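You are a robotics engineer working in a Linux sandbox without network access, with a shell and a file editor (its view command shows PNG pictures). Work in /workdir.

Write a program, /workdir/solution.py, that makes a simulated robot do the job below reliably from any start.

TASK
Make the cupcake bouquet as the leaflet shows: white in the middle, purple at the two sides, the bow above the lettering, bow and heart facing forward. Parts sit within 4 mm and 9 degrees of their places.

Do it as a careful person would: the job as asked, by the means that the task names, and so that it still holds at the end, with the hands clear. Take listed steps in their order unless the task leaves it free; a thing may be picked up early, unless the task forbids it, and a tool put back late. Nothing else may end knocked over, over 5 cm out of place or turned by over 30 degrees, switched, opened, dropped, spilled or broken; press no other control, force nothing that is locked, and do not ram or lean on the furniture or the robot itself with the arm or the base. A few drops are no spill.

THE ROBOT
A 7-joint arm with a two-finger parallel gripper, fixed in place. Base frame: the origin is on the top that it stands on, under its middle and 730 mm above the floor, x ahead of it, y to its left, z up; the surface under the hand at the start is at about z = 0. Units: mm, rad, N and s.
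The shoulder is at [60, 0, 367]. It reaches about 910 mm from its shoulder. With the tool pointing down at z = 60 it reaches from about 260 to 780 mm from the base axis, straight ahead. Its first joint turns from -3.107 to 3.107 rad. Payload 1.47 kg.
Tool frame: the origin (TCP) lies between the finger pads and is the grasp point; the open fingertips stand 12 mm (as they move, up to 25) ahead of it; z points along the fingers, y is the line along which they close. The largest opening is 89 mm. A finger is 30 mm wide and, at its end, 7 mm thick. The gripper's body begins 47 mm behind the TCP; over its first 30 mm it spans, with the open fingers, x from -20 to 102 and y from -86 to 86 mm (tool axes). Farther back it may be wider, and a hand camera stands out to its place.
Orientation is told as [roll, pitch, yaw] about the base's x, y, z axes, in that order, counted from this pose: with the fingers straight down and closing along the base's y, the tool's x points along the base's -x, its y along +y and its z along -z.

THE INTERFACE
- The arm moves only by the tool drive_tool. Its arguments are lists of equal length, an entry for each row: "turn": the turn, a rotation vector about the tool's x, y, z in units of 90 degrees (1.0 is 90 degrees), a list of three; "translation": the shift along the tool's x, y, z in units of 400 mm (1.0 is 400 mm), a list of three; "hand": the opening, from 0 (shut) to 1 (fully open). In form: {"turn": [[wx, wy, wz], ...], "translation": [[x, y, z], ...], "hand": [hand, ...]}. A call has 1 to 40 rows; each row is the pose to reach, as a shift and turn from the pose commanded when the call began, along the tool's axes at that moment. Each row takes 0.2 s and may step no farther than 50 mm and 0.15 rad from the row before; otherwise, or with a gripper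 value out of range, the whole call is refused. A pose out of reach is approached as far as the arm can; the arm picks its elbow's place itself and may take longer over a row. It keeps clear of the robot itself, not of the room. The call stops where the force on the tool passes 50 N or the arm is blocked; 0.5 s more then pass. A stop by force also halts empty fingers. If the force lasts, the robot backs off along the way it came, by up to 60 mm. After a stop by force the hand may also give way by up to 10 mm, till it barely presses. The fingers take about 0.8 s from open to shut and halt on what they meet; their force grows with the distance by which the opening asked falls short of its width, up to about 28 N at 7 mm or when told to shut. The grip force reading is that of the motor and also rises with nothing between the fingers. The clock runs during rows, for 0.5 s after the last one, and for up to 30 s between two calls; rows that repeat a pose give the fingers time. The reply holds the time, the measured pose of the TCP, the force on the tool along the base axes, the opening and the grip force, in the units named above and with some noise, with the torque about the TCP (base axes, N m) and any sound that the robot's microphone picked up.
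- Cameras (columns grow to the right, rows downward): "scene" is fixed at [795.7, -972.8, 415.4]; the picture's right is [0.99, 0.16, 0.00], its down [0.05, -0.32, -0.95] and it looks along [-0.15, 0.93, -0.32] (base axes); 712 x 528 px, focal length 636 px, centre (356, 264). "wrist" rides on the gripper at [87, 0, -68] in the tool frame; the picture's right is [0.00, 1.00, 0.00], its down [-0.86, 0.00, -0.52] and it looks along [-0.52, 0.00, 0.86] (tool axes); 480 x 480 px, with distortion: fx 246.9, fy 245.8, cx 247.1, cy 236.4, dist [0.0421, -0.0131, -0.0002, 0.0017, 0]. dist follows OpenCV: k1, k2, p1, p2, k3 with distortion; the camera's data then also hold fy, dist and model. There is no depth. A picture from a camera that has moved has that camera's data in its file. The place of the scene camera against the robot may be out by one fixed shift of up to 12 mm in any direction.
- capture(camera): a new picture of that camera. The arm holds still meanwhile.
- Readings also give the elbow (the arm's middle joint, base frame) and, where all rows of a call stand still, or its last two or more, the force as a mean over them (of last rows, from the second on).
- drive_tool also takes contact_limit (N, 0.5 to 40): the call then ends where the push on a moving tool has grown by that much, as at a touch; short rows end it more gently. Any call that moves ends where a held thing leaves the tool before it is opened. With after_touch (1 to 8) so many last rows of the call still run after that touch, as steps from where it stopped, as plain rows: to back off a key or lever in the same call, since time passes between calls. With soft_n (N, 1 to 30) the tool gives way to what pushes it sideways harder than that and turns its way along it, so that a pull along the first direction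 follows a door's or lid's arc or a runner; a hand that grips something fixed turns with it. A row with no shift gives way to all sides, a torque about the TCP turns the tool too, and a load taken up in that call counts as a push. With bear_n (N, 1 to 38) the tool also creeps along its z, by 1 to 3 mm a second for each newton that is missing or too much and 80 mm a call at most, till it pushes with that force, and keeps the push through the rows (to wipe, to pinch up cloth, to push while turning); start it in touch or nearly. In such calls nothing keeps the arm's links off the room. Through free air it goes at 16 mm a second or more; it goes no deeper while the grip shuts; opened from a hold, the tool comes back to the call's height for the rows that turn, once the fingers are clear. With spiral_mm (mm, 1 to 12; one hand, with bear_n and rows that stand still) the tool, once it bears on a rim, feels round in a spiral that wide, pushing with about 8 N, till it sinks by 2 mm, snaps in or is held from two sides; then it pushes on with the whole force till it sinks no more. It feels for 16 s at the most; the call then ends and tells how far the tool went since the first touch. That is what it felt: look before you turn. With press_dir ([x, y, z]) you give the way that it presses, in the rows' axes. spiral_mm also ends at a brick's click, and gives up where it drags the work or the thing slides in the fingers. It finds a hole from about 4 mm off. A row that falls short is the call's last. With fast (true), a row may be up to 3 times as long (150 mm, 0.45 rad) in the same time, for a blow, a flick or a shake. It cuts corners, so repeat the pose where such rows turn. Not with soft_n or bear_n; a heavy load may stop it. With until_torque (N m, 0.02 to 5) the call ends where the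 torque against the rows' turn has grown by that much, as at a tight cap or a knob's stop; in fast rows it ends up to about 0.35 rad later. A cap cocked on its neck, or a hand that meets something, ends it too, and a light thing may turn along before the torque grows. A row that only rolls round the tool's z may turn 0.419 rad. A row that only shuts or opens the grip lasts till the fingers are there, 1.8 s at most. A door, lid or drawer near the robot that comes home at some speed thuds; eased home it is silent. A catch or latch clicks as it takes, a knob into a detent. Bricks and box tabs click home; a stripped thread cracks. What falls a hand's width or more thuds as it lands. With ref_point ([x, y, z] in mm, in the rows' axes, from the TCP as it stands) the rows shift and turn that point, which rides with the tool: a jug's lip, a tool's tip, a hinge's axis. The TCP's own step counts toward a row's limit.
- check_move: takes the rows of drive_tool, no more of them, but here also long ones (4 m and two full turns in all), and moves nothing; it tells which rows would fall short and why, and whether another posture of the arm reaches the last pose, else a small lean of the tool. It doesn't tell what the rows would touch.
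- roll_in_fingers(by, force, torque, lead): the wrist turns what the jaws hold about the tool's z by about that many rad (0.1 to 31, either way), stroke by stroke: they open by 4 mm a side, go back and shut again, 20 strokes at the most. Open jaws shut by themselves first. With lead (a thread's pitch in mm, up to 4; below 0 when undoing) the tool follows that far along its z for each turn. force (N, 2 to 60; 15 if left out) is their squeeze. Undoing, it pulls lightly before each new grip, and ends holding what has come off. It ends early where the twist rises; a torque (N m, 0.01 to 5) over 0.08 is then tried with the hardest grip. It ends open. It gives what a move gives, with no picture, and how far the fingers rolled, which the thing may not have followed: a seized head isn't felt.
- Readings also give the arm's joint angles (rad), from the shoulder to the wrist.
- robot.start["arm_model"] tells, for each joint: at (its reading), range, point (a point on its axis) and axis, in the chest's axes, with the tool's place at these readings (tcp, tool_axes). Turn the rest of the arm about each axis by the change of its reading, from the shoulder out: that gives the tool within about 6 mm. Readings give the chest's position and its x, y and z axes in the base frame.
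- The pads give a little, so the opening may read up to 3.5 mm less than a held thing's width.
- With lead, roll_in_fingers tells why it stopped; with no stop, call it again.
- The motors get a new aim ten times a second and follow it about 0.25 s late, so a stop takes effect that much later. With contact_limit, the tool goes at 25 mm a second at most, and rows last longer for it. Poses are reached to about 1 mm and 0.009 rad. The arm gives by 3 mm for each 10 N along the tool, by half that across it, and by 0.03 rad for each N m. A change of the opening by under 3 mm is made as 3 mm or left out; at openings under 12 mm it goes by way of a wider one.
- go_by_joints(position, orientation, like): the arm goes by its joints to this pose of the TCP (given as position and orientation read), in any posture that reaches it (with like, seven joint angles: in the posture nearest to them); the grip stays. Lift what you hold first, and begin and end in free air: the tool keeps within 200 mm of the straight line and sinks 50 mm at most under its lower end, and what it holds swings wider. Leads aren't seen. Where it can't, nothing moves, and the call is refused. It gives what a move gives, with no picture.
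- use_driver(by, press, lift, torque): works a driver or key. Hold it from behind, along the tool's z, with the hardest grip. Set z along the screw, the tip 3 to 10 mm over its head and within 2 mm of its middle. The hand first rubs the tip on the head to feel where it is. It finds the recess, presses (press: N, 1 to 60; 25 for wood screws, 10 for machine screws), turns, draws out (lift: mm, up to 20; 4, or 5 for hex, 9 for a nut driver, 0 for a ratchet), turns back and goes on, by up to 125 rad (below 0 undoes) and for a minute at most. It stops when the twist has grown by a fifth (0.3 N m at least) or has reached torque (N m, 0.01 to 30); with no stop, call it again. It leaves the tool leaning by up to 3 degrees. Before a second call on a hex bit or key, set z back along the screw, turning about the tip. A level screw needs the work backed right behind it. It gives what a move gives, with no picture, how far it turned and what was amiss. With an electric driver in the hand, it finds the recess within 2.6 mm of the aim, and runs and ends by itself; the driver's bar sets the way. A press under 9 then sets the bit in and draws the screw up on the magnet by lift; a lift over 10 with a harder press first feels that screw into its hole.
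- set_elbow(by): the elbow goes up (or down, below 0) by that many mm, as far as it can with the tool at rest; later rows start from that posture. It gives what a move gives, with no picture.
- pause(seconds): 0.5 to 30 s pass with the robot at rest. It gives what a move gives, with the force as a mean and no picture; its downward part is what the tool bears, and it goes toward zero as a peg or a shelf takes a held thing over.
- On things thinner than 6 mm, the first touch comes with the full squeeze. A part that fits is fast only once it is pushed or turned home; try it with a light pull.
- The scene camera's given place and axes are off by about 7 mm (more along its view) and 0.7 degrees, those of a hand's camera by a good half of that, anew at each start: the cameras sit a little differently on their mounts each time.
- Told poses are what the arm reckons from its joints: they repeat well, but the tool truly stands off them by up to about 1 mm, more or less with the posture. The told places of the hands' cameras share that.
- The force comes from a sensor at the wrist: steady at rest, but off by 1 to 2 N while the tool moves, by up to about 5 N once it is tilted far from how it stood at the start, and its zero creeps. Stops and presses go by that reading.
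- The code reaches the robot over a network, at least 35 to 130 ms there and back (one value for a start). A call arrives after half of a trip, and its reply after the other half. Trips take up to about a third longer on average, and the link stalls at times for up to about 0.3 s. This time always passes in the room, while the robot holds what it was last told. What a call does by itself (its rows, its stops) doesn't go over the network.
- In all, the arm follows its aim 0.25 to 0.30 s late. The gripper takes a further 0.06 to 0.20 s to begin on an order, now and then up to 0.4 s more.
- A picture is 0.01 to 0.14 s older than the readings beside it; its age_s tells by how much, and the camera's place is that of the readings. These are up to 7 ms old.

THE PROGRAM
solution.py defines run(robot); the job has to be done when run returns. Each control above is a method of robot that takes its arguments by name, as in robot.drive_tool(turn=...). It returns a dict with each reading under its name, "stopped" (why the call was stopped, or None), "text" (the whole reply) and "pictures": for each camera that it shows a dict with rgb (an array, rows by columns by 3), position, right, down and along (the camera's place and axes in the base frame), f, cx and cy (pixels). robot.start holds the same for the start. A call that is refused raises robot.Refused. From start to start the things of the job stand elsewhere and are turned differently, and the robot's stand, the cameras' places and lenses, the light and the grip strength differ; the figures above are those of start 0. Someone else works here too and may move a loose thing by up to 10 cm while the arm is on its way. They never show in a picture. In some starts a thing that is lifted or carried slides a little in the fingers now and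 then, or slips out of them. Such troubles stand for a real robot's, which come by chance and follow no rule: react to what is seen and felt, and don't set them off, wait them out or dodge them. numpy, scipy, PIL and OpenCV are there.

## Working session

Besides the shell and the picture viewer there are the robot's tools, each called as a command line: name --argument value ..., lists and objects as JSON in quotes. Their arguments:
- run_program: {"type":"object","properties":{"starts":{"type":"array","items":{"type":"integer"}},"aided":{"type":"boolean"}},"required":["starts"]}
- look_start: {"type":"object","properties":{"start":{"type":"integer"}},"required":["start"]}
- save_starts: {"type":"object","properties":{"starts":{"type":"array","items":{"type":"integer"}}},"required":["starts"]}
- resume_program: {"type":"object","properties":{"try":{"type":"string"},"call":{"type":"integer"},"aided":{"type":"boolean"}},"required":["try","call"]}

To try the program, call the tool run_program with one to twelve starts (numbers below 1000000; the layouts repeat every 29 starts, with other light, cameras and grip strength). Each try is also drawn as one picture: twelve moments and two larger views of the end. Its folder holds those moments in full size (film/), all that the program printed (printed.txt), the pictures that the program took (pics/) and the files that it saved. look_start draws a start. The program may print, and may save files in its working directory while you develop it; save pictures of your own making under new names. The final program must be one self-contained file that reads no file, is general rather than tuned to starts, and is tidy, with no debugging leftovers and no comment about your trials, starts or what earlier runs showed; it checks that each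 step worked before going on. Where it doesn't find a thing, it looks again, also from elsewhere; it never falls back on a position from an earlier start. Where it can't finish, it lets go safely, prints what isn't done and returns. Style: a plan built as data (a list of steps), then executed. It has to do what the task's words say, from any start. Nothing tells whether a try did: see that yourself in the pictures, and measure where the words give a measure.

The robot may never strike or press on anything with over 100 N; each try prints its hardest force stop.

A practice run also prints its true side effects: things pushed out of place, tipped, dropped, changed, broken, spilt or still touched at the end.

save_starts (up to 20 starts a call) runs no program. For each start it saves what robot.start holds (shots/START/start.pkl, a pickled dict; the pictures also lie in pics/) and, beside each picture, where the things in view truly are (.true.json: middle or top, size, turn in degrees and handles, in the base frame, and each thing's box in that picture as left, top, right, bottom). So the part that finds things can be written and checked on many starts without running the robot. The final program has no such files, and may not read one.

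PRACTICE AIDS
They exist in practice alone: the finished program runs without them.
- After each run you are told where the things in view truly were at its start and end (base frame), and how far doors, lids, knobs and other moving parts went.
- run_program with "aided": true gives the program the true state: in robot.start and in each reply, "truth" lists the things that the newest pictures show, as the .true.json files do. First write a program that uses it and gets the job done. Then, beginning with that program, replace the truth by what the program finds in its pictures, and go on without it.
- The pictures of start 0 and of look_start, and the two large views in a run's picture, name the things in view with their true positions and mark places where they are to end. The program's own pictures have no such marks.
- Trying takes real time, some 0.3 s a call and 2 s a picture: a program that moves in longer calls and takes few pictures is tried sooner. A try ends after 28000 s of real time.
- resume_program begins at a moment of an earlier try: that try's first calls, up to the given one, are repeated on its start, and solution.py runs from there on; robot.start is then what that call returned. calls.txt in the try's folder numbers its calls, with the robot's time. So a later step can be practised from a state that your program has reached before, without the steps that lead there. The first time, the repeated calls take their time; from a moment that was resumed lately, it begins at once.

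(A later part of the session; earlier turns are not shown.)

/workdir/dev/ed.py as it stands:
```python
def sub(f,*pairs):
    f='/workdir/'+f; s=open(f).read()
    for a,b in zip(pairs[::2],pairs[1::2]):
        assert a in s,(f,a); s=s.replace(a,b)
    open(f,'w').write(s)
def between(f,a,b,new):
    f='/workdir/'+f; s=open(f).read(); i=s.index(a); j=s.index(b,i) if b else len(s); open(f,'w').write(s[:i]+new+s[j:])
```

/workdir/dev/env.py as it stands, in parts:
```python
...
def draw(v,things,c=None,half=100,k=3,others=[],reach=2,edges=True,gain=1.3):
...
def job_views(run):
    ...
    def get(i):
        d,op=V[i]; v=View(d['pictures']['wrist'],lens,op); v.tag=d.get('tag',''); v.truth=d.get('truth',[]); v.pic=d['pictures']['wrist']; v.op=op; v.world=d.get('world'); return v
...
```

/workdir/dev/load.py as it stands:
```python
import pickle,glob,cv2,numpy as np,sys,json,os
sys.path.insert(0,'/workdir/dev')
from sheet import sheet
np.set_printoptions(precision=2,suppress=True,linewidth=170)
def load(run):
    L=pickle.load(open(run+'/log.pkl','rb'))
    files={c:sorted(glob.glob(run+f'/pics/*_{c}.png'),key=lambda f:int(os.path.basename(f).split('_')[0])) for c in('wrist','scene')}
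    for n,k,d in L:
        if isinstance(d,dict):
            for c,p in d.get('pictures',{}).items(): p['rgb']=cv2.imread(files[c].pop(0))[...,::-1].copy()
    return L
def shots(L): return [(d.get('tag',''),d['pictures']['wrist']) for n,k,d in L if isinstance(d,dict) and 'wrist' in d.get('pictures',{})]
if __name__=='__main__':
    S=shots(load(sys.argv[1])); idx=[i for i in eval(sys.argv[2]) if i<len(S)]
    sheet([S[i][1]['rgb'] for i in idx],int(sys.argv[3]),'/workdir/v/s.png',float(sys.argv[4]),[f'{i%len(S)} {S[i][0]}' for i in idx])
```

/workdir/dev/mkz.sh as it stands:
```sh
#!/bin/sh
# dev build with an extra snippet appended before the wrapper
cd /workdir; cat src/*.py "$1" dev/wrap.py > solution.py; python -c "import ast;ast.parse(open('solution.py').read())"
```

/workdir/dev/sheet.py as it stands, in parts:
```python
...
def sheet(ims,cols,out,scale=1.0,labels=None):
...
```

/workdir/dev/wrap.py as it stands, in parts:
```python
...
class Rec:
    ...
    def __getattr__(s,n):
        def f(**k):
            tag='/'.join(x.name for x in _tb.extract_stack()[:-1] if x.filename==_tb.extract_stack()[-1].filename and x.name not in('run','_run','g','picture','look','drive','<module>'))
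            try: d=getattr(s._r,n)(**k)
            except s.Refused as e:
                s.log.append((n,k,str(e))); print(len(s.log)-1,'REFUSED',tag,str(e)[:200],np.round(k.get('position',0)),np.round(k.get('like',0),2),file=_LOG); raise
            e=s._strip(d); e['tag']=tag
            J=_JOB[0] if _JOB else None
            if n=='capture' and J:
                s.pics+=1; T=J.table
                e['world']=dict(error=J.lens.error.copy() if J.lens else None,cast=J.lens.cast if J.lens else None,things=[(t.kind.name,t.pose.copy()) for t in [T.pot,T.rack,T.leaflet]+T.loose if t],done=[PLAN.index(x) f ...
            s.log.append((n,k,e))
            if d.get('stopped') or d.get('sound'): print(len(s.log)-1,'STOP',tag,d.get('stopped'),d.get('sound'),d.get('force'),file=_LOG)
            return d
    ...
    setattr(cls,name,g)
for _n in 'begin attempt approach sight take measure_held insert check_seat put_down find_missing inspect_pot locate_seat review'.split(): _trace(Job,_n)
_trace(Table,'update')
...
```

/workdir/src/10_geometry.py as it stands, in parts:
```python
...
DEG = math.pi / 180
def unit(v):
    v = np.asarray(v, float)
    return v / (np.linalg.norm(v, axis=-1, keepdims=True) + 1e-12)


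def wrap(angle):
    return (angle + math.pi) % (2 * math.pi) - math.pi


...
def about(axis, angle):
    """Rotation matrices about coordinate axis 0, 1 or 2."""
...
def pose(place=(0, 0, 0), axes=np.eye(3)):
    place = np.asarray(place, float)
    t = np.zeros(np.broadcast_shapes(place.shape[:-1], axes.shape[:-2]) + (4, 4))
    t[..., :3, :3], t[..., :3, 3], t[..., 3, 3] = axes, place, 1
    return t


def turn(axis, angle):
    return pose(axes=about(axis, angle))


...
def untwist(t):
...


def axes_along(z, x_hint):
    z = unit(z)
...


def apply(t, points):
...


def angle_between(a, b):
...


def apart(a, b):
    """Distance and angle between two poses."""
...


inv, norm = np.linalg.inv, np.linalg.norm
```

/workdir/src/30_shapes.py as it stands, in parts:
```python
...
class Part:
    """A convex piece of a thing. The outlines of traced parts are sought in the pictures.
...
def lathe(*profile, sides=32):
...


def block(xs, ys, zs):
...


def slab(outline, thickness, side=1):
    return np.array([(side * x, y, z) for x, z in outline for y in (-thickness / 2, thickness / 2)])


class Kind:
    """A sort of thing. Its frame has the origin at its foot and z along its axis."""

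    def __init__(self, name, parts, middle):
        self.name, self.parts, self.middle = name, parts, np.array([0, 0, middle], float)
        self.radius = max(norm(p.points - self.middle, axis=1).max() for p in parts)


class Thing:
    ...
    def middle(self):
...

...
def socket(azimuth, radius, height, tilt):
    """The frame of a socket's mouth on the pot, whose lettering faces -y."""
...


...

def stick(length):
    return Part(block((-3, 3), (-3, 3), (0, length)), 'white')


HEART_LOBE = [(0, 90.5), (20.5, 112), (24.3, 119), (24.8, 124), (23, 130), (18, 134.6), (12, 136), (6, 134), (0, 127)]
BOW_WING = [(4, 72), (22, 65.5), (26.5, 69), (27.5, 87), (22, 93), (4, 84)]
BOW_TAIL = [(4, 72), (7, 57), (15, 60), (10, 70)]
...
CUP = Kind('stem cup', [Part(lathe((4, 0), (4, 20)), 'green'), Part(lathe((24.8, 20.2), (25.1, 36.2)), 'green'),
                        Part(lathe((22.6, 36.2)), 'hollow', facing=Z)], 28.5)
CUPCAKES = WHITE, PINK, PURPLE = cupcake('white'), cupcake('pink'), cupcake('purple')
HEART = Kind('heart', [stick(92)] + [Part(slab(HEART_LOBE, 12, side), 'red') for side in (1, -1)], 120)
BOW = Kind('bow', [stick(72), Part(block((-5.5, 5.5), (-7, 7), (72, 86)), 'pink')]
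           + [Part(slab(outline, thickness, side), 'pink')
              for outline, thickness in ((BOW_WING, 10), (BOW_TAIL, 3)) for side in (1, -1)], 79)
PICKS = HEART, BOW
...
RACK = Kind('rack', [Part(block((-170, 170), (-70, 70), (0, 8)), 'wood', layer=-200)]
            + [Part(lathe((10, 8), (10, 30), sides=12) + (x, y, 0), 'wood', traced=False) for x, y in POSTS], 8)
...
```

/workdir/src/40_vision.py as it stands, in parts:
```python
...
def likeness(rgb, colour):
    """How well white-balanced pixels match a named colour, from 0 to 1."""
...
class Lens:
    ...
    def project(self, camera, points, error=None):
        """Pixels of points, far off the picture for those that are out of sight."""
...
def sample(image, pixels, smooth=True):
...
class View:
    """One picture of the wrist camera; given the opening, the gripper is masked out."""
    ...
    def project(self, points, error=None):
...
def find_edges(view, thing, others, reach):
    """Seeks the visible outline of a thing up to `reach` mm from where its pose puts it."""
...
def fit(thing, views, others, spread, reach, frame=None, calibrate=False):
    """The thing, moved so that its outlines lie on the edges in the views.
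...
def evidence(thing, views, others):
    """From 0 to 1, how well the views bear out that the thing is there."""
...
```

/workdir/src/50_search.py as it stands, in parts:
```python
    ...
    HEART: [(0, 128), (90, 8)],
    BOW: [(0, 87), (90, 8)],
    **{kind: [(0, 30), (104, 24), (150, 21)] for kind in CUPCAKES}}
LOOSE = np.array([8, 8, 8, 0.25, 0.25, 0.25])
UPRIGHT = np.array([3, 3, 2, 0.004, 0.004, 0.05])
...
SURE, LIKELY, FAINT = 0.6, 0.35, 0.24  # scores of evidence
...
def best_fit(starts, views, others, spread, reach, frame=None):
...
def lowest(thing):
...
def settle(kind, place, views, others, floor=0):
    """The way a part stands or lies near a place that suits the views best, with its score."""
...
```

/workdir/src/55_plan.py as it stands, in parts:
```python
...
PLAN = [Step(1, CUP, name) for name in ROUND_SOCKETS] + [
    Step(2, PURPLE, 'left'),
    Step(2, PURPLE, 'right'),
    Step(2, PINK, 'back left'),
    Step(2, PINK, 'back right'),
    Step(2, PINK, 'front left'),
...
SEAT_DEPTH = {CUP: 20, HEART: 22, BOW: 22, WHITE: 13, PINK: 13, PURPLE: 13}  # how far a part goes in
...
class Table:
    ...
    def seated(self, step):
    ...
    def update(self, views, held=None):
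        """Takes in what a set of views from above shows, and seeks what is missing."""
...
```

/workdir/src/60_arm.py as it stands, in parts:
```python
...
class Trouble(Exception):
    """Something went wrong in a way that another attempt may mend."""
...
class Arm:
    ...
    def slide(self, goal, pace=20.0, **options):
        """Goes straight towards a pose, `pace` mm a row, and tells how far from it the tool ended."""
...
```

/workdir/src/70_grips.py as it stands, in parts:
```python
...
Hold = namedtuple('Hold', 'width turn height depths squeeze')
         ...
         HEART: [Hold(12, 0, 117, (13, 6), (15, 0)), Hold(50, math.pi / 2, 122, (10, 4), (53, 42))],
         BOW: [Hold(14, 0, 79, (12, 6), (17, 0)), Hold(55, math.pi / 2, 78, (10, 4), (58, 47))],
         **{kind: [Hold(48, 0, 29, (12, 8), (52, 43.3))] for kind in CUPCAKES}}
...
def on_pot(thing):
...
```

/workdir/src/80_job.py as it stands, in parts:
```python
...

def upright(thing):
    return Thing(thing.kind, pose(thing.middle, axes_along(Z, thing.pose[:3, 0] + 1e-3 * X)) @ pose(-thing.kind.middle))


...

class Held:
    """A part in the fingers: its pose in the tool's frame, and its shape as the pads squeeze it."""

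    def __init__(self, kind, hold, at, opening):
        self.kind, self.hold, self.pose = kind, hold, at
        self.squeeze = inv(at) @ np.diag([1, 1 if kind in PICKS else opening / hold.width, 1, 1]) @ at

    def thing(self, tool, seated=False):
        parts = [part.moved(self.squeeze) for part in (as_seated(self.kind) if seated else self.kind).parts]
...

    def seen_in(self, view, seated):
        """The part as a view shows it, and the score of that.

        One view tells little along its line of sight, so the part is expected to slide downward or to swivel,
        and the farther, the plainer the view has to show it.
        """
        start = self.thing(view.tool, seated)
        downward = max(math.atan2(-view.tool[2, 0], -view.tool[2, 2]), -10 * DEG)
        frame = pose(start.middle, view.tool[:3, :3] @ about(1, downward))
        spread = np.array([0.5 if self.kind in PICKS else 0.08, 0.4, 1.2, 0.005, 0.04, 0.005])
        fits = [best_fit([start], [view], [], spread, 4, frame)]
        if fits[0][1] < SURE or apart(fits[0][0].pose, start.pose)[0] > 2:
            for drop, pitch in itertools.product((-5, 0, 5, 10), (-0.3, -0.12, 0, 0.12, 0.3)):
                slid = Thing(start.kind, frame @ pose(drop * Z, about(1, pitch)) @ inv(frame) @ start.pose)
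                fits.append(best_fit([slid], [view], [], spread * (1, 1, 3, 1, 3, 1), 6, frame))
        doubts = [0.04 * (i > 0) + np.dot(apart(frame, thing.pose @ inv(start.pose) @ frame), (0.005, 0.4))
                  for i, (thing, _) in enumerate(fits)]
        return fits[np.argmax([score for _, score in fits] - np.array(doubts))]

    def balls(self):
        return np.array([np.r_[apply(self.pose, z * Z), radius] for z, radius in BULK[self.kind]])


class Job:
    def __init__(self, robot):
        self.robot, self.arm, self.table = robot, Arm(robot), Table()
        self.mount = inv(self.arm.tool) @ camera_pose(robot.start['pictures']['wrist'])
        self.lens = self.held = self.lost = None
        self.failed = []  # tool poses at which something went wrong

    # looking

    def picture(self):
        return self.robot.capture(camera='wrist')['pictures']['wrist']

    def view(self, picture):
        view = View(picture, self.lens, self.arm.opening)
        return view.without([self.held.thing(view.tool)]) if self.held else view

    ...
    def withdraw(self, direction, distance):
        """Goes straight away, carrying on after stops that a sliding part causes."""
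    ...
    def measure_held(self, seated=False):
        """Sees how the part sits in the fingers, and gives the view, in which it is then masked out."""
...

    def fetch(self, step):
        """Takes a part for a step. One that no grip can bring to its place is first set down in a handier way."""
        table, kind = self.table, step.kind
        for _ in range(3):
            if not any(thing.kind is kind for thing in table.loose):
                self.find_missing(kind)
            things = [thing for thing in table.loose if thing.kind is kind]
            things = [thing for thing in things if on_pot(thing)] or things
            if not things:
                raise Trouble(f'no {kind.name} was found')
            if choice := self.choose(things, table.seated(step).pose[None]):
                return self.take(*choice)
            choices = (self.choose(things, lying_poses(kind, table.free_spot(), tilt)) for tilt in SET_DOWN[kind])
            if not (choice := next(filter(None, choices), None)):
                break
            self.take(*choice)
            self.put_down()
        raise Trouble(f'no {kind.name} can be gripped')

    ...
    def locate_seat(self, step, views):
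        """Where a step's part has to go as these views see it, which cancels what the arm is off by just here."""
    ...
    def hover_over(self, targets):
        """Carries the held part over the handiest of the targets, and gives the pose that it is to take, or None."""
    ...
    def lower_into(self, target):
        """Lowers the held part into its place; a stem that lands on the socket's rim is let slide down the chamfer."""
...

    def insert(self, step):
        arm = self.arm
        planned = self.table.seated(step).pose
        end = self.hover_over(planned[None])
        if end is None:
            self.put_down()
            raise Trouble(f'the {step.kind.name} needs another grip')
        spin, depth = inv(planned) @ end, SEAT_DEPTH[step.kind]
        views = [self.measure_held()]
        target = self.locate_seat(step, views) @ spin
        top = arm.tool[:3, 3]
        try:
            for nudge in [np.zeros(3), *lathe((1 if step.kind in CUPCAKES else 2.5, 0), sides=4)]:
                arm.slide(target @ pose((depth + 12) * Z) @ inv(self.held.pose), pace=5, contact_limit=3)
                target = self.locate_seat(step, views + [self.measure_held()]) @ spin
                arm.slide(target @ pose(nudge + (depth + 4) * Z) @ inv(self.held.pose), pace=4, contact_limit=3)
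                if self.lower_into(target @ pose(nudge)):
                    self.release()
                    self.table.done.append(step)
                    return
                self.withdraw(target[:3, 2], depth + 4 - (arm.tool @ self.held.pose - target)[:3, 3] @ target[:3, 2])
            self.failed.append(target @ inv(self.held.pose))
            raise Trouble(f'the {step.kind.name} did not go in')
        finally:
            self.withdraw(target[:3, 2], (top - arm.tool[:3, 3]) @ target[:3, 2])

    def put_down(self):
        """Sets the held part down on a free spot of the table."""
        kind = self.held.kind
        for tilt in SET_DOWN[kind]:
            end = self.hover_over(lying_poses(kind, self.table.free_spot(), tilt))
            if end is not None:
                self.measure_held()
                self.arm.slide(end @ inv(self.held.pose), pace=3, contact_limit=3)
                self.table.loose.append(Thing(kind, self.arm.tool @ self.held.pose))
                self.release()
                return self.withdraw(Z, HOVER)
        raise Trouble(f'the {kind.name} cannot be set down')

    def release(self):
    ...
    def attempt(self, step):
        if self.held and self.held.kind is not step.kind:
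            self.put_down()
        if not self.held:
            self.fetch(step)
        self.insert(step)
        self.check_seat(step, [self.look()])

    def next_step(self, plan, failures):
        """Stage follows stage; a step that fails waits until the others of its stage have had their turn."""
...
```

View /workdir/v/s.png

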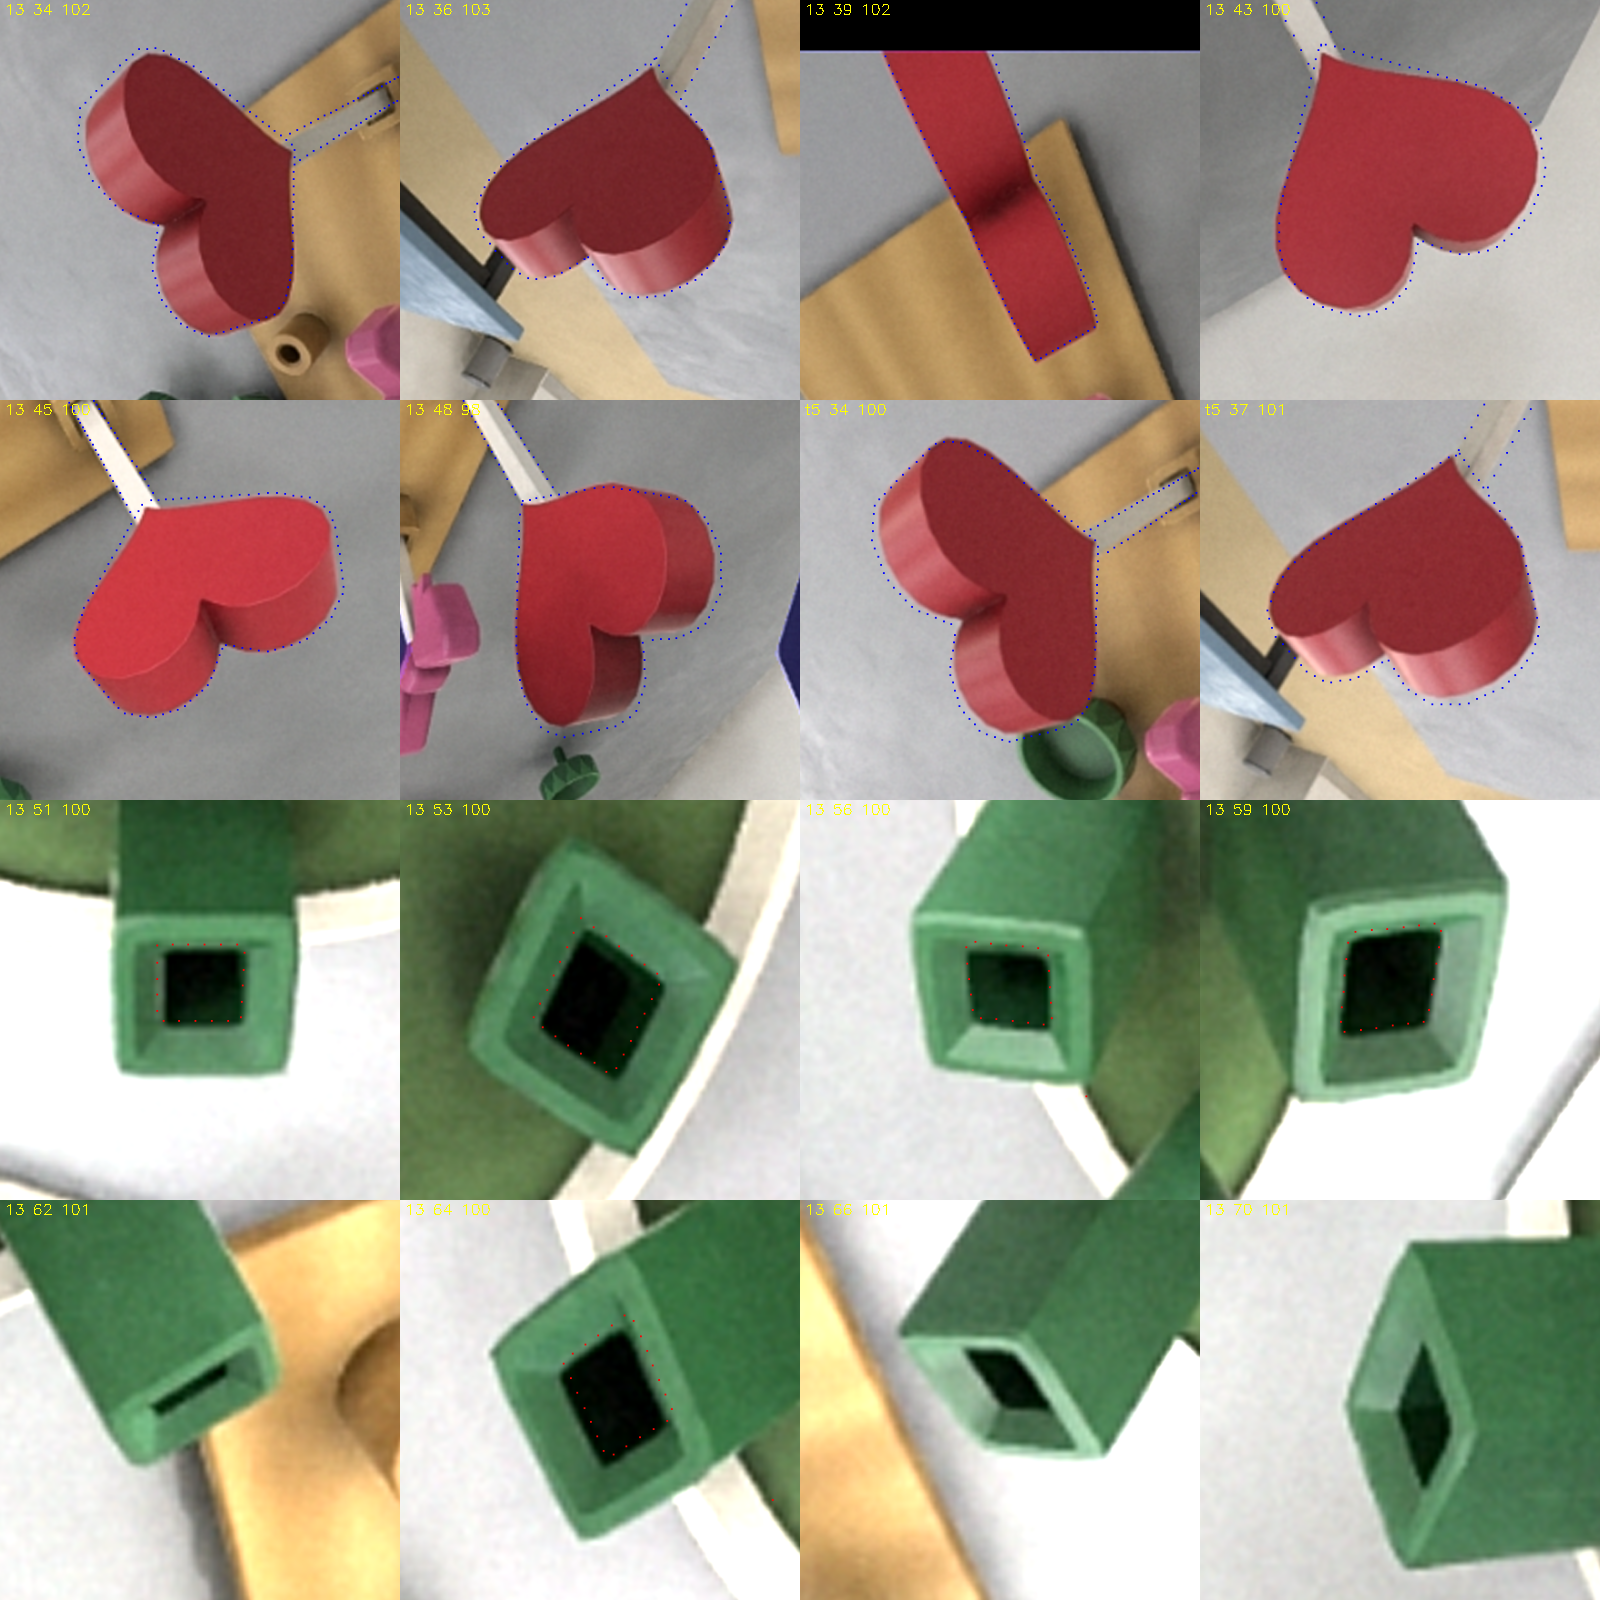

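```bash
cd /workdir && cat > dev/b4.py <<'E'
from env import *
from scipy.optimize import least_squares
D=[]
for run in ('runs/031_start13','runs/031_start5'):
    G=job_views(run); ids=[i for i,t in G.all.items() if i>30 and 'begin' not in t]
    D.append([v for v in map(G,ids) if norm(v.eye-(785,-255,128))<170])
def mk(p):
    o=np.r_[[[0,p[0]]],np.reshape(p[1:15],(7,2)),[[0,p[15]]]]
    return [block((-p[17],p[17]),(-p[17],p[17]),(0,94)),slab(o,p[16],1),slab(o,p[16],-1)]
p=np.array([92.5, 20,112.5, 23.5,118.5, 23.9,124, 22,130, 17.5,134, 11.5,135, 5.5,133, 127, 12,3])
p0=p.copy(); off=np.zeros((2,3)); N=18
def kind(p): return Kind('heart',[Part(x,c) for x,c in zip(mk(p),('white','red','red'))],118)
for it,reach in enumerate((3,2,2,1.5,1,1)):
    K=kind(p); obs=[]
    for r,V in enumerate(D):
        th=Thing(K,pose(np.array([785,-255,8])+off[r]))
        for v in V:
            for j in range(3):
                for a,pt in enumerate(K.parts): pt.traced=(a==j)
                e=find_edges(v,th,[],reach); ok=e.found&(e.points[:,2]>25)
                if ok.any(): obs.append((r,v,j,e.normals[ok],e.pixels[ok]))
    def res(x):
        P=mk(x[:N]); o=x[N:].reshape(2,3); out=[]
        for r,v,j,n,px in obs:
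            u=v.project(P[j]+(785,-255,8)+o[r]); out.append((u@n.T).max(0)-(px*n).sum(1))
        return np.r_[np.concatenate(out),(x[:N]-p0)*.3,(o*(1,1,30)).ravel()]
    s=least_squares(res,np.r_[p,off.ravel()],loss='soft_l1',f_scale=.7,diff_step=None,max_nfev=12); p=s.x[:N]; off=s.x[N:].reshape(2,3)
    print(it,np.median(abs(s.fun)).round(2),p.round(1).tolist(),off.round(1).tolist())
K=kind(p)
for r,V in enumerate(D):
    f=Thing(K,pose(np.array([785,-255,8])+off[r])); print([float(round(evidence(f,[v],[]),2)) for v in V])
import json
for f in glob.glob('shots/*/pics/*.true.json')+glob.glob('shots/*/*.true.json'):
    j=json.load(open(f)); j=j if isinstance(j,list) else j.get('things',[])
    h=[t for t in j if 'heart' in t['name']]
    if h: print(f,h); break
for run in ('028_start11','029_start2','028_start20'):
    L=pickle.load(open('runs/'+run+'/log.pkl','rb')); last=None
    for i,(n,k,d) in enumerate(L):
        if isinstance(d,dict):
            h=[t for t in d.get('truth',[]) if 'heart' in t['name']]
            if h and h!=last: print(run,i,h); last=h
E
python dev/b4.py | cut -c1-250 | head -30
```

```text
0 0.6 [92.4, 20.2, 112.7, 22.9, 115.8, 24.5, 123.3, 22.2, 129.4, 16.9, 133.0, 11.3, 134.6, 6.8, 131.2, 126.3, 11.8, 2.8] [[-0.4, 0.1, 0.1], [0.4, -0.2, -0.2]]
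1 0.58 [92.4, 20.3, 112.7, 23.1, 115.7, 24.7, 123.0, 22.1, 129.8, 17.1, 133.2, 12.4, 134.4, 6.7, 131.3, 126.9, 11.9, 2.8] [[-0.4, 0.1, 0.1], [0.5, -0.2, -0.2]]
2 0.6 [92.2, 20.3, 112.7, 23.1, 115.9, 24.8, 123.0, 22.0, 129.8, 17.4, 133.1, 12.4, 134.5, 6.9, 131.9, 127.0, 11.9, 2.8] [[-0.4, 0.1, 0.1], [0.5, -0.2, -0.2]]
3 0.57 [92.3, 20.3, 112.7, 23.1, 115.6, 24.8, 122.8, 22.0, 129.8, 17.5, 133.1, 12.4, 134.6, 6.8, 132.2, 127.0, 11.9, 2.8] [[-0.4, 0.2, 0.1], [0.5, -0.2, -0.2]]
4 0.56 [92.4, 20.3, 112.7, 23.2, 115.8, 24.8, 122.8, 22.0, 129.8, 17.5, 133.0, 12.3, 134.7, 7.0, 132.2, 127.1, 11.9, 2.8] [[-0.4, 0.2, 0.2], [0.5, -0.2, -0.1]]
5 0.55 [92.4, 20.3, 112.7, 23.2, 115.7, 24.8, 122.8, 22.0, 129.8, 17.5, 133.0, 12.3, 134.7, 7.0, 132.2, 127.1, 11.9, 2.8] [[-0.4, 0.1, 0.1], [0.5, -0.2, -0.2]]
[0.65, 0.62, 0.92, 0.81, 0.71, 0.63]
[0.72, 0.58, 0.92, 0.77, 0.77, 0.66]
shots/3/pics/000_wrist.true.json [{'name': 'red heart pick', 'centre': [373.0, 749.0, 76.0], 'size': [50.0, 12.0, 136.0], 'yaw': -93.0, 'tilt': 0, 'foot_top_z': [8.0, 144.0]}]
```

```bash
cd /workdir && python - <<'E'
import sys; sys.path.insert(0,'dev')
from ed import *
between('src/30_shapes.py','def slab(','class Kind:','''def slab(outline, thickness, side=1, bevel=0):
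    outline = np.array(outline, float)
    face = outline - unit(outline - outline.mean(0)) * bevel
    return np.array([(side * x, y * s, z) for ring, y in ((outline, thickness / 2 - bevel), (face, thickness / 2))
                     for x, z in ring for s in (1, -1)])


''')
between('src/30_shapes.py','HEART_LOBE =','SHEET =','''HEART_LOBE = [(0, 92.6), (22.3, 115), (24.7, 122.6), (22.2, 129.6), (17.5, 133.1), (12.2, 134.6), (6.5, 132.4), (0, 127)]
BOW_WING = [(2.8, 74.5), (21.8, 65.6), (27, 70), (27.1, 88), (22.7, 90.8), (3.3, 82.4)]
BOW_KNOT = [(x, z) for x in (-5.2, 5.2) for z in (71.6, 83.4)]
BOW_TAIL = [(1.7, 73), (6.3, 54.5), (16.4, 55.1), (5.7, 73.4)]
''')
sub('src/30_shapes.py','''BOW = Kind('bow', [stick(72), Part(block((-5.5, 5.5), (-7, 7), (72, 86)), 'pink')]
           + [Part(slab(outline, thickness, side), 'pink')
              for outline, thickness in ((BOW_WING, 10), (BOW_TAIL, 3)) for side in (1, -1)], 79)''',
'''BOW = Kind('bow', [stick(72), Part(slab(BOW_KNOT, 13.4, bevel=2.2), 'pink')]
           + [Part(points, 'pink') for side in (1, -1)
              for points in (slab(BOW_WING, 11.4, side, 2.2), slab(BOW_TAIL, 2.8, side))], 78)''',
"block((-3, 3), (-3, 3), (0, length))","block((-2.8, 2.8), (-2.8, 2.8), (0, length))","stick(92)","stick(94)")
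sub('src/50_search.py','BOW: [(0, 87), (90, 8)]','BOW: [(0, 86), (90, 8)]')
sub('src/70_grips.py','Hold(14, 0, 79,','Hold(14, 0, 78,')
E
cat > dev/b5.py <<'E'
from env import *
ims=[];lab=[]
for run in ('runs/028_start11','runs/028_start20','runs/029_start2','runs/029_start13'):
    G=job_views(run)
    ids=[i for i,t in G.all.items() if 'measure_held' in t and G.L[i][2]['world']['held'][0]=='bow'][:3]
    for i in ids:
        v=G(i); th=Thing(BOW,v.tool@G.L[ids[0]][2]['world']['held'][1])
        ims.append(draw(v,[th],c=apply(th.pose,(0,0,55)),half=110,k=1.6,edges=False,gain=1.1)); lab.append(f'{run[-2:]} {i}')
sheet(ims,6,'v/s.png',1,lab)
E
python dev/b5.py
```

```text
(no output)
```

View /workdir/v/s.png

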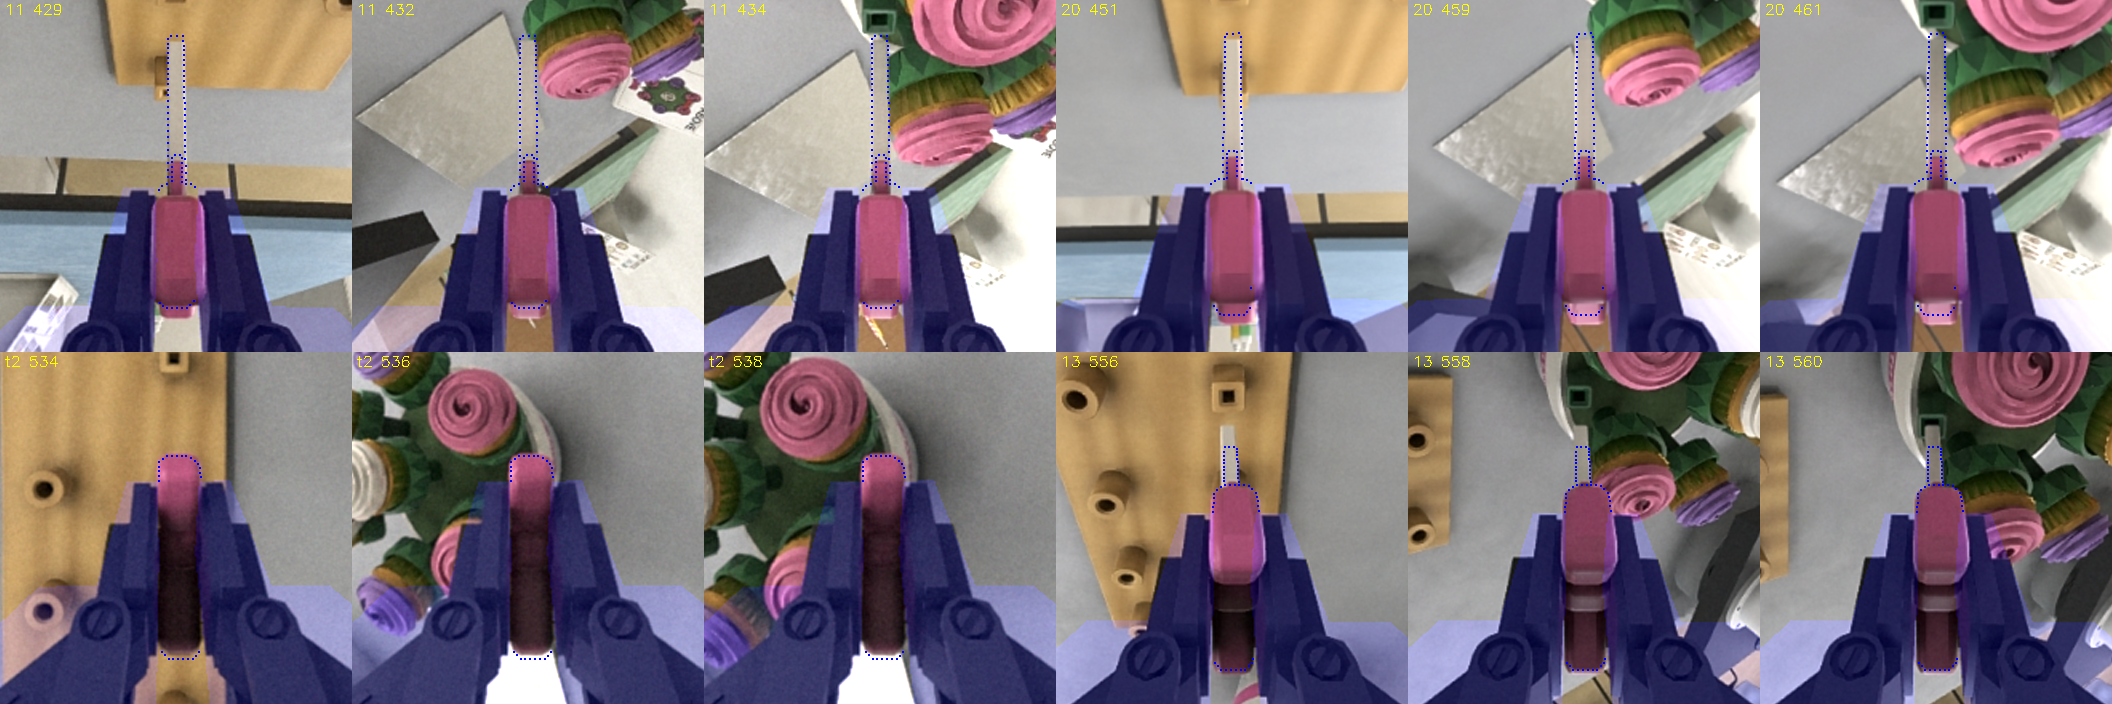

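```bash
cd /workdir && python - <<'E'
import sys; sys.path.insert(0,'dev')
from ed import *
between('src/80_job.py','def upright(thing):','class Held:','''def stand(thing, views, others, reach):
    """A part fitted as standing quite upright, with its score. A pick off the pot can stand only in the rack."""
    start = Thing(thing.kind, pose(thing.middle, axes_along(Z, thing.pose[:3, 0] + 1e-3 * X)) @ pose(-thing.kind.middle))
    spread = UPRIGHT.copy()
    if thing.kind in PICKS and not on_pot(thing):
        start.pose[2, 3], spread[2] = RACK.middle[2], 0.15
    return best_fit([start], views, others, spread, reach)


def refit(thing, views, others):
    """A loose part as close views show it, with its score. One that stands nearly upright is taken to stand quite so."""
    fits = [best_fit([thing], views, others, LOOSE / 2, reach) for reach in (3, 6)]
    if angle_between(thing.axis, Z) < 25 * DEG:
        fits += [stand(thing, views, others, reach) for reach in (3, 6)]
    if max(score for _, score in fits) < SURE:
        fits.append(settle(thing.kind, thing.middle, views, others, lowest(thing) - 10 if on_pot(thing) else 0))
    seen, score = max(fits, key=lambda pair: pair[1])
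    if angle_between(seen.axis, Z) < (20 if seen.kind in PICKS and not on_pot(seen) else 6) * DEG:
        seen, _ = stand(seen, views, others, 4)
    return seen, score


''')
between('src/80_job.py','    def seen_in(self, view, seated):','    def balls(self):','''    def seen_in(self, view, seated):
        """The part as a view shows it, and the score of that.

        One view tells little along its line of sight, so the part is expected to slide downward or to swivel,
        and the farther, the plainer the view has to show it. The swivel of a pick is left to `gauge`.
        """
        start = self.thing(view.tool, seated)
        downward = max(math.atan2(-view.tool[2, 0], -view.tool[2, 2]), -10 * DEG)
        frame = pose(start.middle, view.tool[:3, :3] @ about(1, downward))
        spread, swivels = np.array([0.08, 0.4, 1.2, 0.005, 0.04, 0.005]), (-0.3, -0.12, 0, 0.12, 0.3)
        if self.kind in PICKS:
            frame, spread[3:], swivels = pose(start.middle, axes_along(-start.axis, frame[:3, 0])), 0.0003, [0]
        fits = [best_fit([start], [view], [], spread, 4, frame)]
        if fits[0][1] < SURE or apart(fits[0][0].pose, start.pose)[0] > 2:
            for drop, swivel in itertools.product((-5, 0, 5, 10), swivels):
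                slid = Thing(start.kind, frame @ pose(drop * Z, about(1, swivel)) @ inv(frame) @ start.pose)
                fits.append(best_fit([slid], [view], [], spread * (1, 1, 3, 1, 3, 1), 6, frame))
        doubts = [0.04 * (i > 0) + np.dot(apart(frame, thing.pose @ inv(start.pose) @ frame), (0.005, 0.4))
                  for i, (thing, _) in enumerate(fits)]
        return fits[np.argmax([score for _, score in fits] - np.array(doubts))]

    def gauge(self, view):
        """Finds how a pick has swivelled from where its stick ends in front of the rack, unless its head hides that."""
        pivot = pose(apply(self.pose, self.kind.middle))
        poses = view.tool @ pivot @ turn(1, np.linspace(-0.5, 0.5, 201)) @ inv(pivot) @ self.pose
        edges = poses[:, :3, 3] + STICK / 2 * np.cross(poses[:, :3, 2], view.tool[:3, 1])
        pixels = sample(view.rgb, view.project(edges))
        before = np.r_[np.zeros(9), np.ones(8) / 8]
        ending = (np.convolve(likeness(pixels, 'white'), before, 'same')
                  * np.convolve(likeness(pixels, 'wood'), before[::-1], 'same'))
        print('   gauge', ending.max(), (ending.argmax() - 100) * 0.005 / DEG, file=_LOG)
        if ending.max() > 0.4:
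            start = Thing(self.kind, poses[ending.argmax()])
            seen = fit(start, [view], [], (0.4, 0.4, 0.4, 0.01, 0.005, 0.005), 2, view.tool)
            print('   gauged', evidence(seen, [view], []), untwist(inv(self.pose) @ inv(view.tool) @ seen.pose) / (1, 1, 1, DEG, DEG, DEG), file=_LOG)
            self.pose = inv(view.tool) @ seen.pose

''')
sub('src/30_shapes.py','''def stick(length):
    return Part(block((-2.8, 2.8), (-2.8, 2.8), (0, length)), 'white')


''','''def stick(length):
    return Part(block((-STICK / 2, STICK / 2), (-STICK / 2, STICK / 2), (0, length)), 'white')


STICK = 5.6
''')
between('src/80_job.py','    def insert(self, step):','    def put_down(self):','''    def is_caught(self, step):
        """Whether the held pick resists a light push away from the pot, as it does once its stick is in the socket."""
        home = self.arm.aim
        outward = -self.table.seated(step).pose[:3, 1]
        left = self.arm.slide(pose(9 * outward) @ home, pace=0.6, contact_limit=2)
        print('   tug', 9 - left, bool(self.arm.stopped), file=_LOG)
        self.arm.slide(home)
        return left > 2

    def insert(self, step):
        arm = self.arm
        planned = self.table.seated(step).pose
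        end = self.hover_over(planned[None])
        if end is None:
            self.put_down()
            raise Trouble(f'the {step.kind.name} needs another grip')
        spin, depth = inv(planned) @ end, SEAT_DEPTH[step.kind]
        views = [self.measure_held()]
        target = self.locate_seat(step, views) @ spin
        top = arm.tool[:3, 3]
        try:
            for nudge in [np.zeros(3), *lathe((1 if step.kind in CUPCAKES else 2.5, 0), sides=4)]:
                if arm.slide(target @ pose((depth + 12) * Z) @ inv(self.held.pose), pace=5, contact_limit=3) > 5:
                    break
                target = self.locate_seat(step, views + [self.measure_held()]) @ spin
                arm.slide(target @ pose(nudge + (depth + 4) * Z) @ inv(self.held.pose), pace=4, contact_limit=3)
                if self.lower_into(target @ pose(nudge)) and (step.kind not in PICKS or self.is_caught(step)):
                    self.release()
                    self.table.done.append(step)
                    return
                self.withdraw(target[:3, 2], depth + 4 - (arm.tool @ self.held.pose - target)[:3, 3] @ target[:3, 2])
            self.failed.append(target @ inv(self.held.pose))
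            raise Trouble(f'the {step.kind.name} did not go in')
        finally:
            self.withdraw(target[:3, 2], (top - arm.tool[:3, 3]) @ target[:3, 2])

''')
sub('src/80_job.py','''            self.fetch(step)
        self.insert(step)
''','''            self.fetch(step)
        if step.kind in PICKS and self.table.rack:
            self.gauge_pick()
        self.insert(step)
''','''    def fetch(self, step):
''','''    def gauge_pick(self):
        """Holds a pick over the rack, against whose wood the end of its stick shows, and measures it there."""
        if self.hover_over(self.table.rack.pose @ pose(block((0, 35), (0, -15), [10]))) is not None:
            self.measure_held()
            self.held.gauge(View(self.picture(), self.lens, self.arm.opening))

    def fetch(self, step):
''')
sub('dev/wrap.py',"locate_seat review'","locate_seat review gauge_pick'")
E
cat > v/x_picks.py <<'E'

PLAN[:] = PLAN[-2:]
_m=Table.missing
def _missing(self,held=None):
    m=_m(self,held)
    if not self.ground: m.update(Counter({CUP:7,PINK:4,PURPLE:2,WHITE:1})-Counter(t.kind for t in self.loose))
    return m
Table.missing=_missing
E
sed -i 's/^PLAN\[:\] = PLAN\[-2:\]/_FULL=PLAN; PLAN=PLAN[-2:]/' v/x_picks.py
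sed -i 's/done=\[PLAN.index(x) for x in T.done\]/done=[globals().get("_FULL",PLAN).index(x) for x in T.done]/' dev/wrap.py
dev/mkz.sh v/x_picks.py; grep -n "upright(" dev/*.py | cut -c1-80
```

```text
dev/b1.py:8:    f=fit(upright(b),V,oth,UPRIGHT,4); print(f.pose[:3,3],[round(evi
```

run_program --starts '[13,2,20,3]' --aided true

```text
start 13: the program ran to its end; ended at 143 s after 94 calls; force stops 0; side effects: none; picture: runs/032_start13/film.png
truly, at the start (base frame, mm): bouquet pot middle [355.0, -318.0, 59.0], turned 101.0 degrees; green stem cup middle [680.0, -64.0, 19.0], turned 159.0 degrees; green stem cup middle [658.0, -134.0, 16.0], turned 120.0 degrees; green stem cup middle [636.0, -391.0, 19.0], turned -72.0 degrees; green stem cup middle [570.0, -181.0, 29.0], turned -180.0 degrees; green stem cup middle [500.0, -181.0, 29.0], turned -180.0 degrees; green stem cup middle [451.0, -485.0, 19.0], turned 45.0 degrees; green stem cup middle [612.0, -255.0, 23.0], turned -95.0 degrees; white rose cupcake middle [89.0, -254.0, 28.0], turned 78.0 degrees; purple rose cupcake middle [5.0, -311.0, 28.0], turned 125.0 degrees; pink rose cupcake middle [326.0, -108.0, 24.0], turned -157.0 degrees; pink rose cupcake middle [-48.0, -224.0, 28.0], turned -141.0 degrees; purple rose cupcake middle [147.0, -360.0, 28.0], turned -66.0 degrees; pink rose cupcake middle [21.0, -239.0, 28.0], turned -47.0 degrees; pink rose cupcake middle [73.0, -326.0, 28.0], turned 0.0 degrees; pink bow pick middle [710.0, -255.0, 55.0], turned -180.0 degrees
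truly, at the end (base frame, mm): bouquet pot middle [355.0, -318.0, 59.0], turned 101.0 degrees; green stem cup middle [680.0, -64.0, 19.0], turned 159.0 degrees; green stem cup middle [658.0, -134.0, 16.0], turned 120.0 degrees; green stem cup middle [636.0, -391.0, 19.0], turned -72.0 degrees; green stem cup middle [570.0, -181.0, 29.0], turned -180.0 degrees; green stem cup middle [500.0, -181.0, 29.0], turned -180.0 degrees; green stem cup middle [451.0, -485.0, 19.0], turned 45.0 degrees; green stem cup middle [612.0, -255.0, 23.0], turned -95.0 degrees; white rose cupcake middle [89.0, -254.0, 28.0], turned 78.0 degrees; purple rose cupcake middle [5.0, -311.0, 28.0], turned 125.0 degrees; pink rose cupcake middle [326.0, -108.0, 24.0], turned -157.0 degrees; pink rose cupcake middle [-48.0, -224.0, 28.0], turned -141.0 degrees; purple rose cupcake middle [147.0, -360.0, 28.0], turned -66.0 degrees; pink rose cupcake middle [21.0, -239.0, 28.0], turned -47.0 degrees; pink rose cupcake middle [73.0, -326.0, 28.0], turned 0.0 degrees; pink bow pick middle [447.0, -300.0, 112.0], turned 101.0 degrees

start 2: the program ran to its end; ended at 339 s after 264 calls; force stops 0; side effects: cb heart is still touched; picture: runs/032_start2/film.png
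truly, at the start (base frame, mm): bouquet pot middle [382.0, -235.0, 59.0], turned 3.0 degrees; green stem cup middle [830.0, -281.0, 27.0], turned -180.0 degrees; green stem cup middle [720.0, -234.0, 20.0], turned -59.0 degrees; green stem cup middle [562.0, -514.0, 19.0], turned -9.0 degrees; green stem cup middle [637.0, -256.0, 29.0], turned 174.0 degrees; green stem cup middle [536.0, -207.0, 19.0], turned -38.0 degrees; green stem cup middle [560.0, -322.0, 29.0], turned 174.0 degrees; green stem cup middle [569.0, -435.0, 19.0], turned 156.0 degrees; white rose cupcake middle [125.0, -209.0, 28.0], turned 112.0 degrees; purple rose cupcake middle [28.0, -427.0, 24.0], turned -106.0 degrees; pink rose cupcake middle [190.0, -183.0, 28.0], turned -154.0 degrees; pink rose cupcake middle [-5.0, -262.0, 28.0], turned -107.0 degrees; purple rose cupcake middle [218.0, -251.0, 28.0], turned -60.0 degrees; pink rose cupcake middle [60.0, -236.0, 28.0], turned -13.0 degrees; pink rose cupcake middle [153.0, -278.0, 28.0], turned 34.0 degrees; pink bow pick middle [769.0, -344.0, 55.0], turned 174.0 degrees
truly, at the end (base frame, mm): bouquet pot middle [382.0, -235.0, 59.0], turned 3.0 degrees; green stem cup middle [830.0, -280.0, 27.0], turned -180.0 degrees; green stem cup middle [720.0, -234.0, 20.0], turned -59.0 degrees; green stem cup middle [562.0, -514.0, 19.0], turned -9.0 degrees; green stem cup middle [638.0, -256.0, 29.0], turned 174.0 degrees; green stem cup middle [536.0, -207.0, 19.0], turned -38.0 degrees; green stem cup middle [561.0, -322.0, 29.0], turned 174.0 degrees; green stem cup middle [569.0, -435.0, 19.0], turned 156.0 degrees; white rose cupcake middle [125.0, -209.0, 28.0], turned 112.0 degrees; purple rose cupcake middle [28.0, -427.0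, 24.0], turned -106.0 degrees; pink rose cupcake middle [190.0, -183.0, 28.0], turned -154.0 degrees; pink rose cupcake middle [-5.0, -262.0, 28.0], turned -107.0 degrees; purple rose cupcake middle [218.0, -251.0, 28.0], turned -60.0 degrees; pink rose cupcake middle [60.0, -236.0, 28.0], turned -13.0 degrees; pink rose cupcake middle [153.0, -278.0, 28.0], turned 34.0 degrees; pink bow pick middle [770.0, -343.0, 55.0], turned 174.0 degrees
Stopped because the heart did not go in. Not done: heart (back), bow (front).

start 20: the program ran to its end; ended at 213 s after 132 calls; force stops 0; side effects: none; picture: runs/032_start20/film.png
truly, at the start (base frame, mm): bouquet pot middle [397.0, -415.0, 59.0], turned 174.0 degrees; green stem cup middle [706.0, -145.0, 19.0], turned 74.0 degrees; green stem cup middle [690.0, -281.0, 29.0], turned -180.0 degrees; green stem cup middle [690.0, -355.0, 29.0], turned -180.0 degrees; green stem cup middle [620.0, -281.0, 29.0], turned -180.0 degrees; green stem cup middle [550.0, -281.0, 29.0], turned -180.0 degrees; green stem cup middle [565.0, -448.0, 19.0], turned 165.0 degrees; green stem cup middle [590.0, -545.0, 19.0], turned 88.0 degrees; white rose cupcake middle [125.0, -267.0, 28.0], turned 98.0 degrees; purple rose cupcake middle [124.0, -494.0, 24.0], turned -72.0 degrees; pink rose cupcake middle [194.0, -257.0, 28.0], turned -168.0 degrees; pink rose cupcake middle [-50.0, -343.0, 27.0], turned 100.0 degrees; purple rose cupcake middle [204.0, -330.0, 28.0], turned -74.0 degrees; pink rose cupcake middle [55.0, -277.0, 28.0], turned -27.0 degrees; pink rose cupcake middle [221.0, -517.0, 24.0], turned 120.0 degrees; pink bow pick middle [760.0, -355.0, 55.0], turned -180.0 degrees
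truly, at the end (base frame, mm): bouquet pot middle [440.0, -388.0, 59.0], turned 177.0 degrees; green stem cup middle [706.0, -145.0, 19.0], turned 74.0 degrees; green stem cup middle [690.0, -281.0, 29.0], turned 180.0 degrees; green stem cup middle [690.0, -355.0, 29.0], turned 180.0 degrees; green stem cup middle [620.0, -281.0, 29.0], turned 180.0 degrees; green stem cup middle [550.0, -281.0, 29.0], turned 180.0 degrees; green stem cup middle [565.0, -448.0, 19.0], turned 165.0 degrees; green stem cup middle [590.0, -545.0, 19.0], turned 88.0 degrees; white rose cupcake middle [125.0, -267.0, 28.0], turned 98.0 degrees; purple rose cupcake middle [124.0, -494.0, 24.0], turned -72.0 degrees; pink rose cupcake middle [194.0, -257.0, 28.0], turned -168.0 degrees; pink rose cupcake middle [-50.0, -343.0, 27.0], turned 100.0 degrees; purple rose cupcake middle [204.0, -330.0, 28.0], turned -74.0 degrees; pink rose cupcake middle [55.0, -277.0, 28.0], turned -27.0 degrees; pink rose cupcake middle [221.0, -517.0, 24.0], turned 120.0 degrees; pink bow pick middle [444.0, -295.0, 112.0], turned 177.0 degrees
Stopped because no heart can be gripped. Not done: heart (back).

start 3: the program ran to its end; ended at 145 s after 97 calls; force stops 0; side effects: none; picture: runs/032_start3/film.png
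truly, at the start (base frame, mm): bouquet pot middle [346.0, 301.0, 59.0], turned -90.0 degrees; green stem cup middle [136.0, 638.0, 19.0], turned -1.0 degrees; green stem cup middle [293.0, 607.0, 29.0], turned -93.0 degrees; green stem cup middle [367.0, 604.0, 29.0], turned -93.0 degrees; green stem cup middle [103.0, 475.0, 19.0], turned 69.0 degrees; green stem cup middle [187.0, 359.0, 19.0], turned -68.0 degrees; green stem cup middle [416.0, 456.0, 16.0], turned 137.0 degrees; green stem cup middle [364.0, 534.0, 29.0], turned -93.0 degrees; white rose cupcake middle [244.0, 52.0, 28.0], turned 175.0 degrees; purple rose cupcake middle [339.0, -56.0, 28.0], turned -139.0 degrees; pink rose cupcake middle [250.0, 121.0, 28.0], turned -91.0 degrees; purple rose cupcake middle [372.0, 144.0, 27.0], turned 95.0 degrees; pink rose cupcake middle [238.0, -18.0, 28.0], turned 50.0 degrees; pink rose cupcake middle [317.0, 45.0, 28.0], turned 97.0 degrees; pink bow pick middle [370.0, 674.0, 55.0], turned -93.0 degrees; red heart pick middle [373.0, 749.0, 76.0], turned -93.0 degrees
truly, at the end (base frame, mm): bouquet pot middle [346.0, 301.0, 59.0], turned -90.0 degrees; green stem cup middle [136.0, 638.0, 19.0], turned -1.0 degrees; green stem cup middle [292.0, 607.0, 29.0], turned -92.0 degrees; green stem cup middle [366.0, 604.0, 29.0], turned -92.0 degrees; green stem cup middle [103.0, 475.0, 19.0], turned 69.0 degrees; green stem cup middle [187.0, 359.0, 19.0], turned -68.0 degrees; green stem cup middle [416.0, 456.0, 16.0], turned 137.0 degrees; green stem cup middle [363.0, 534.0, 29.0], turned -92.0 degrees; white rose cupcake middle [244.0, 52.0, 28.0], turned 175.0 degrees; purple rose cupcake middle [339.0, -56.0, 28.0], turned -139.0 degrees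; pink rose cupcake middle [250.0, 121.0, 28.0], turned -91.0 degrees; pink rose cupcake middle [232.0, -88.0, 28.0], turned -44.0 degrees; purple rose cupcake middle [372.0, 144.0, 27.0], turned 95.0 degrees; pink rose cupcake middle [238.0, -18.0, 28.0], turned 50.0 degrees; pink rose cupcake middle [317.0, 45.0, 28.0], turned 97.0 degrees; pink bow pick middle [252.0, 301.0, 112.0], turned 90.0 degrees
```

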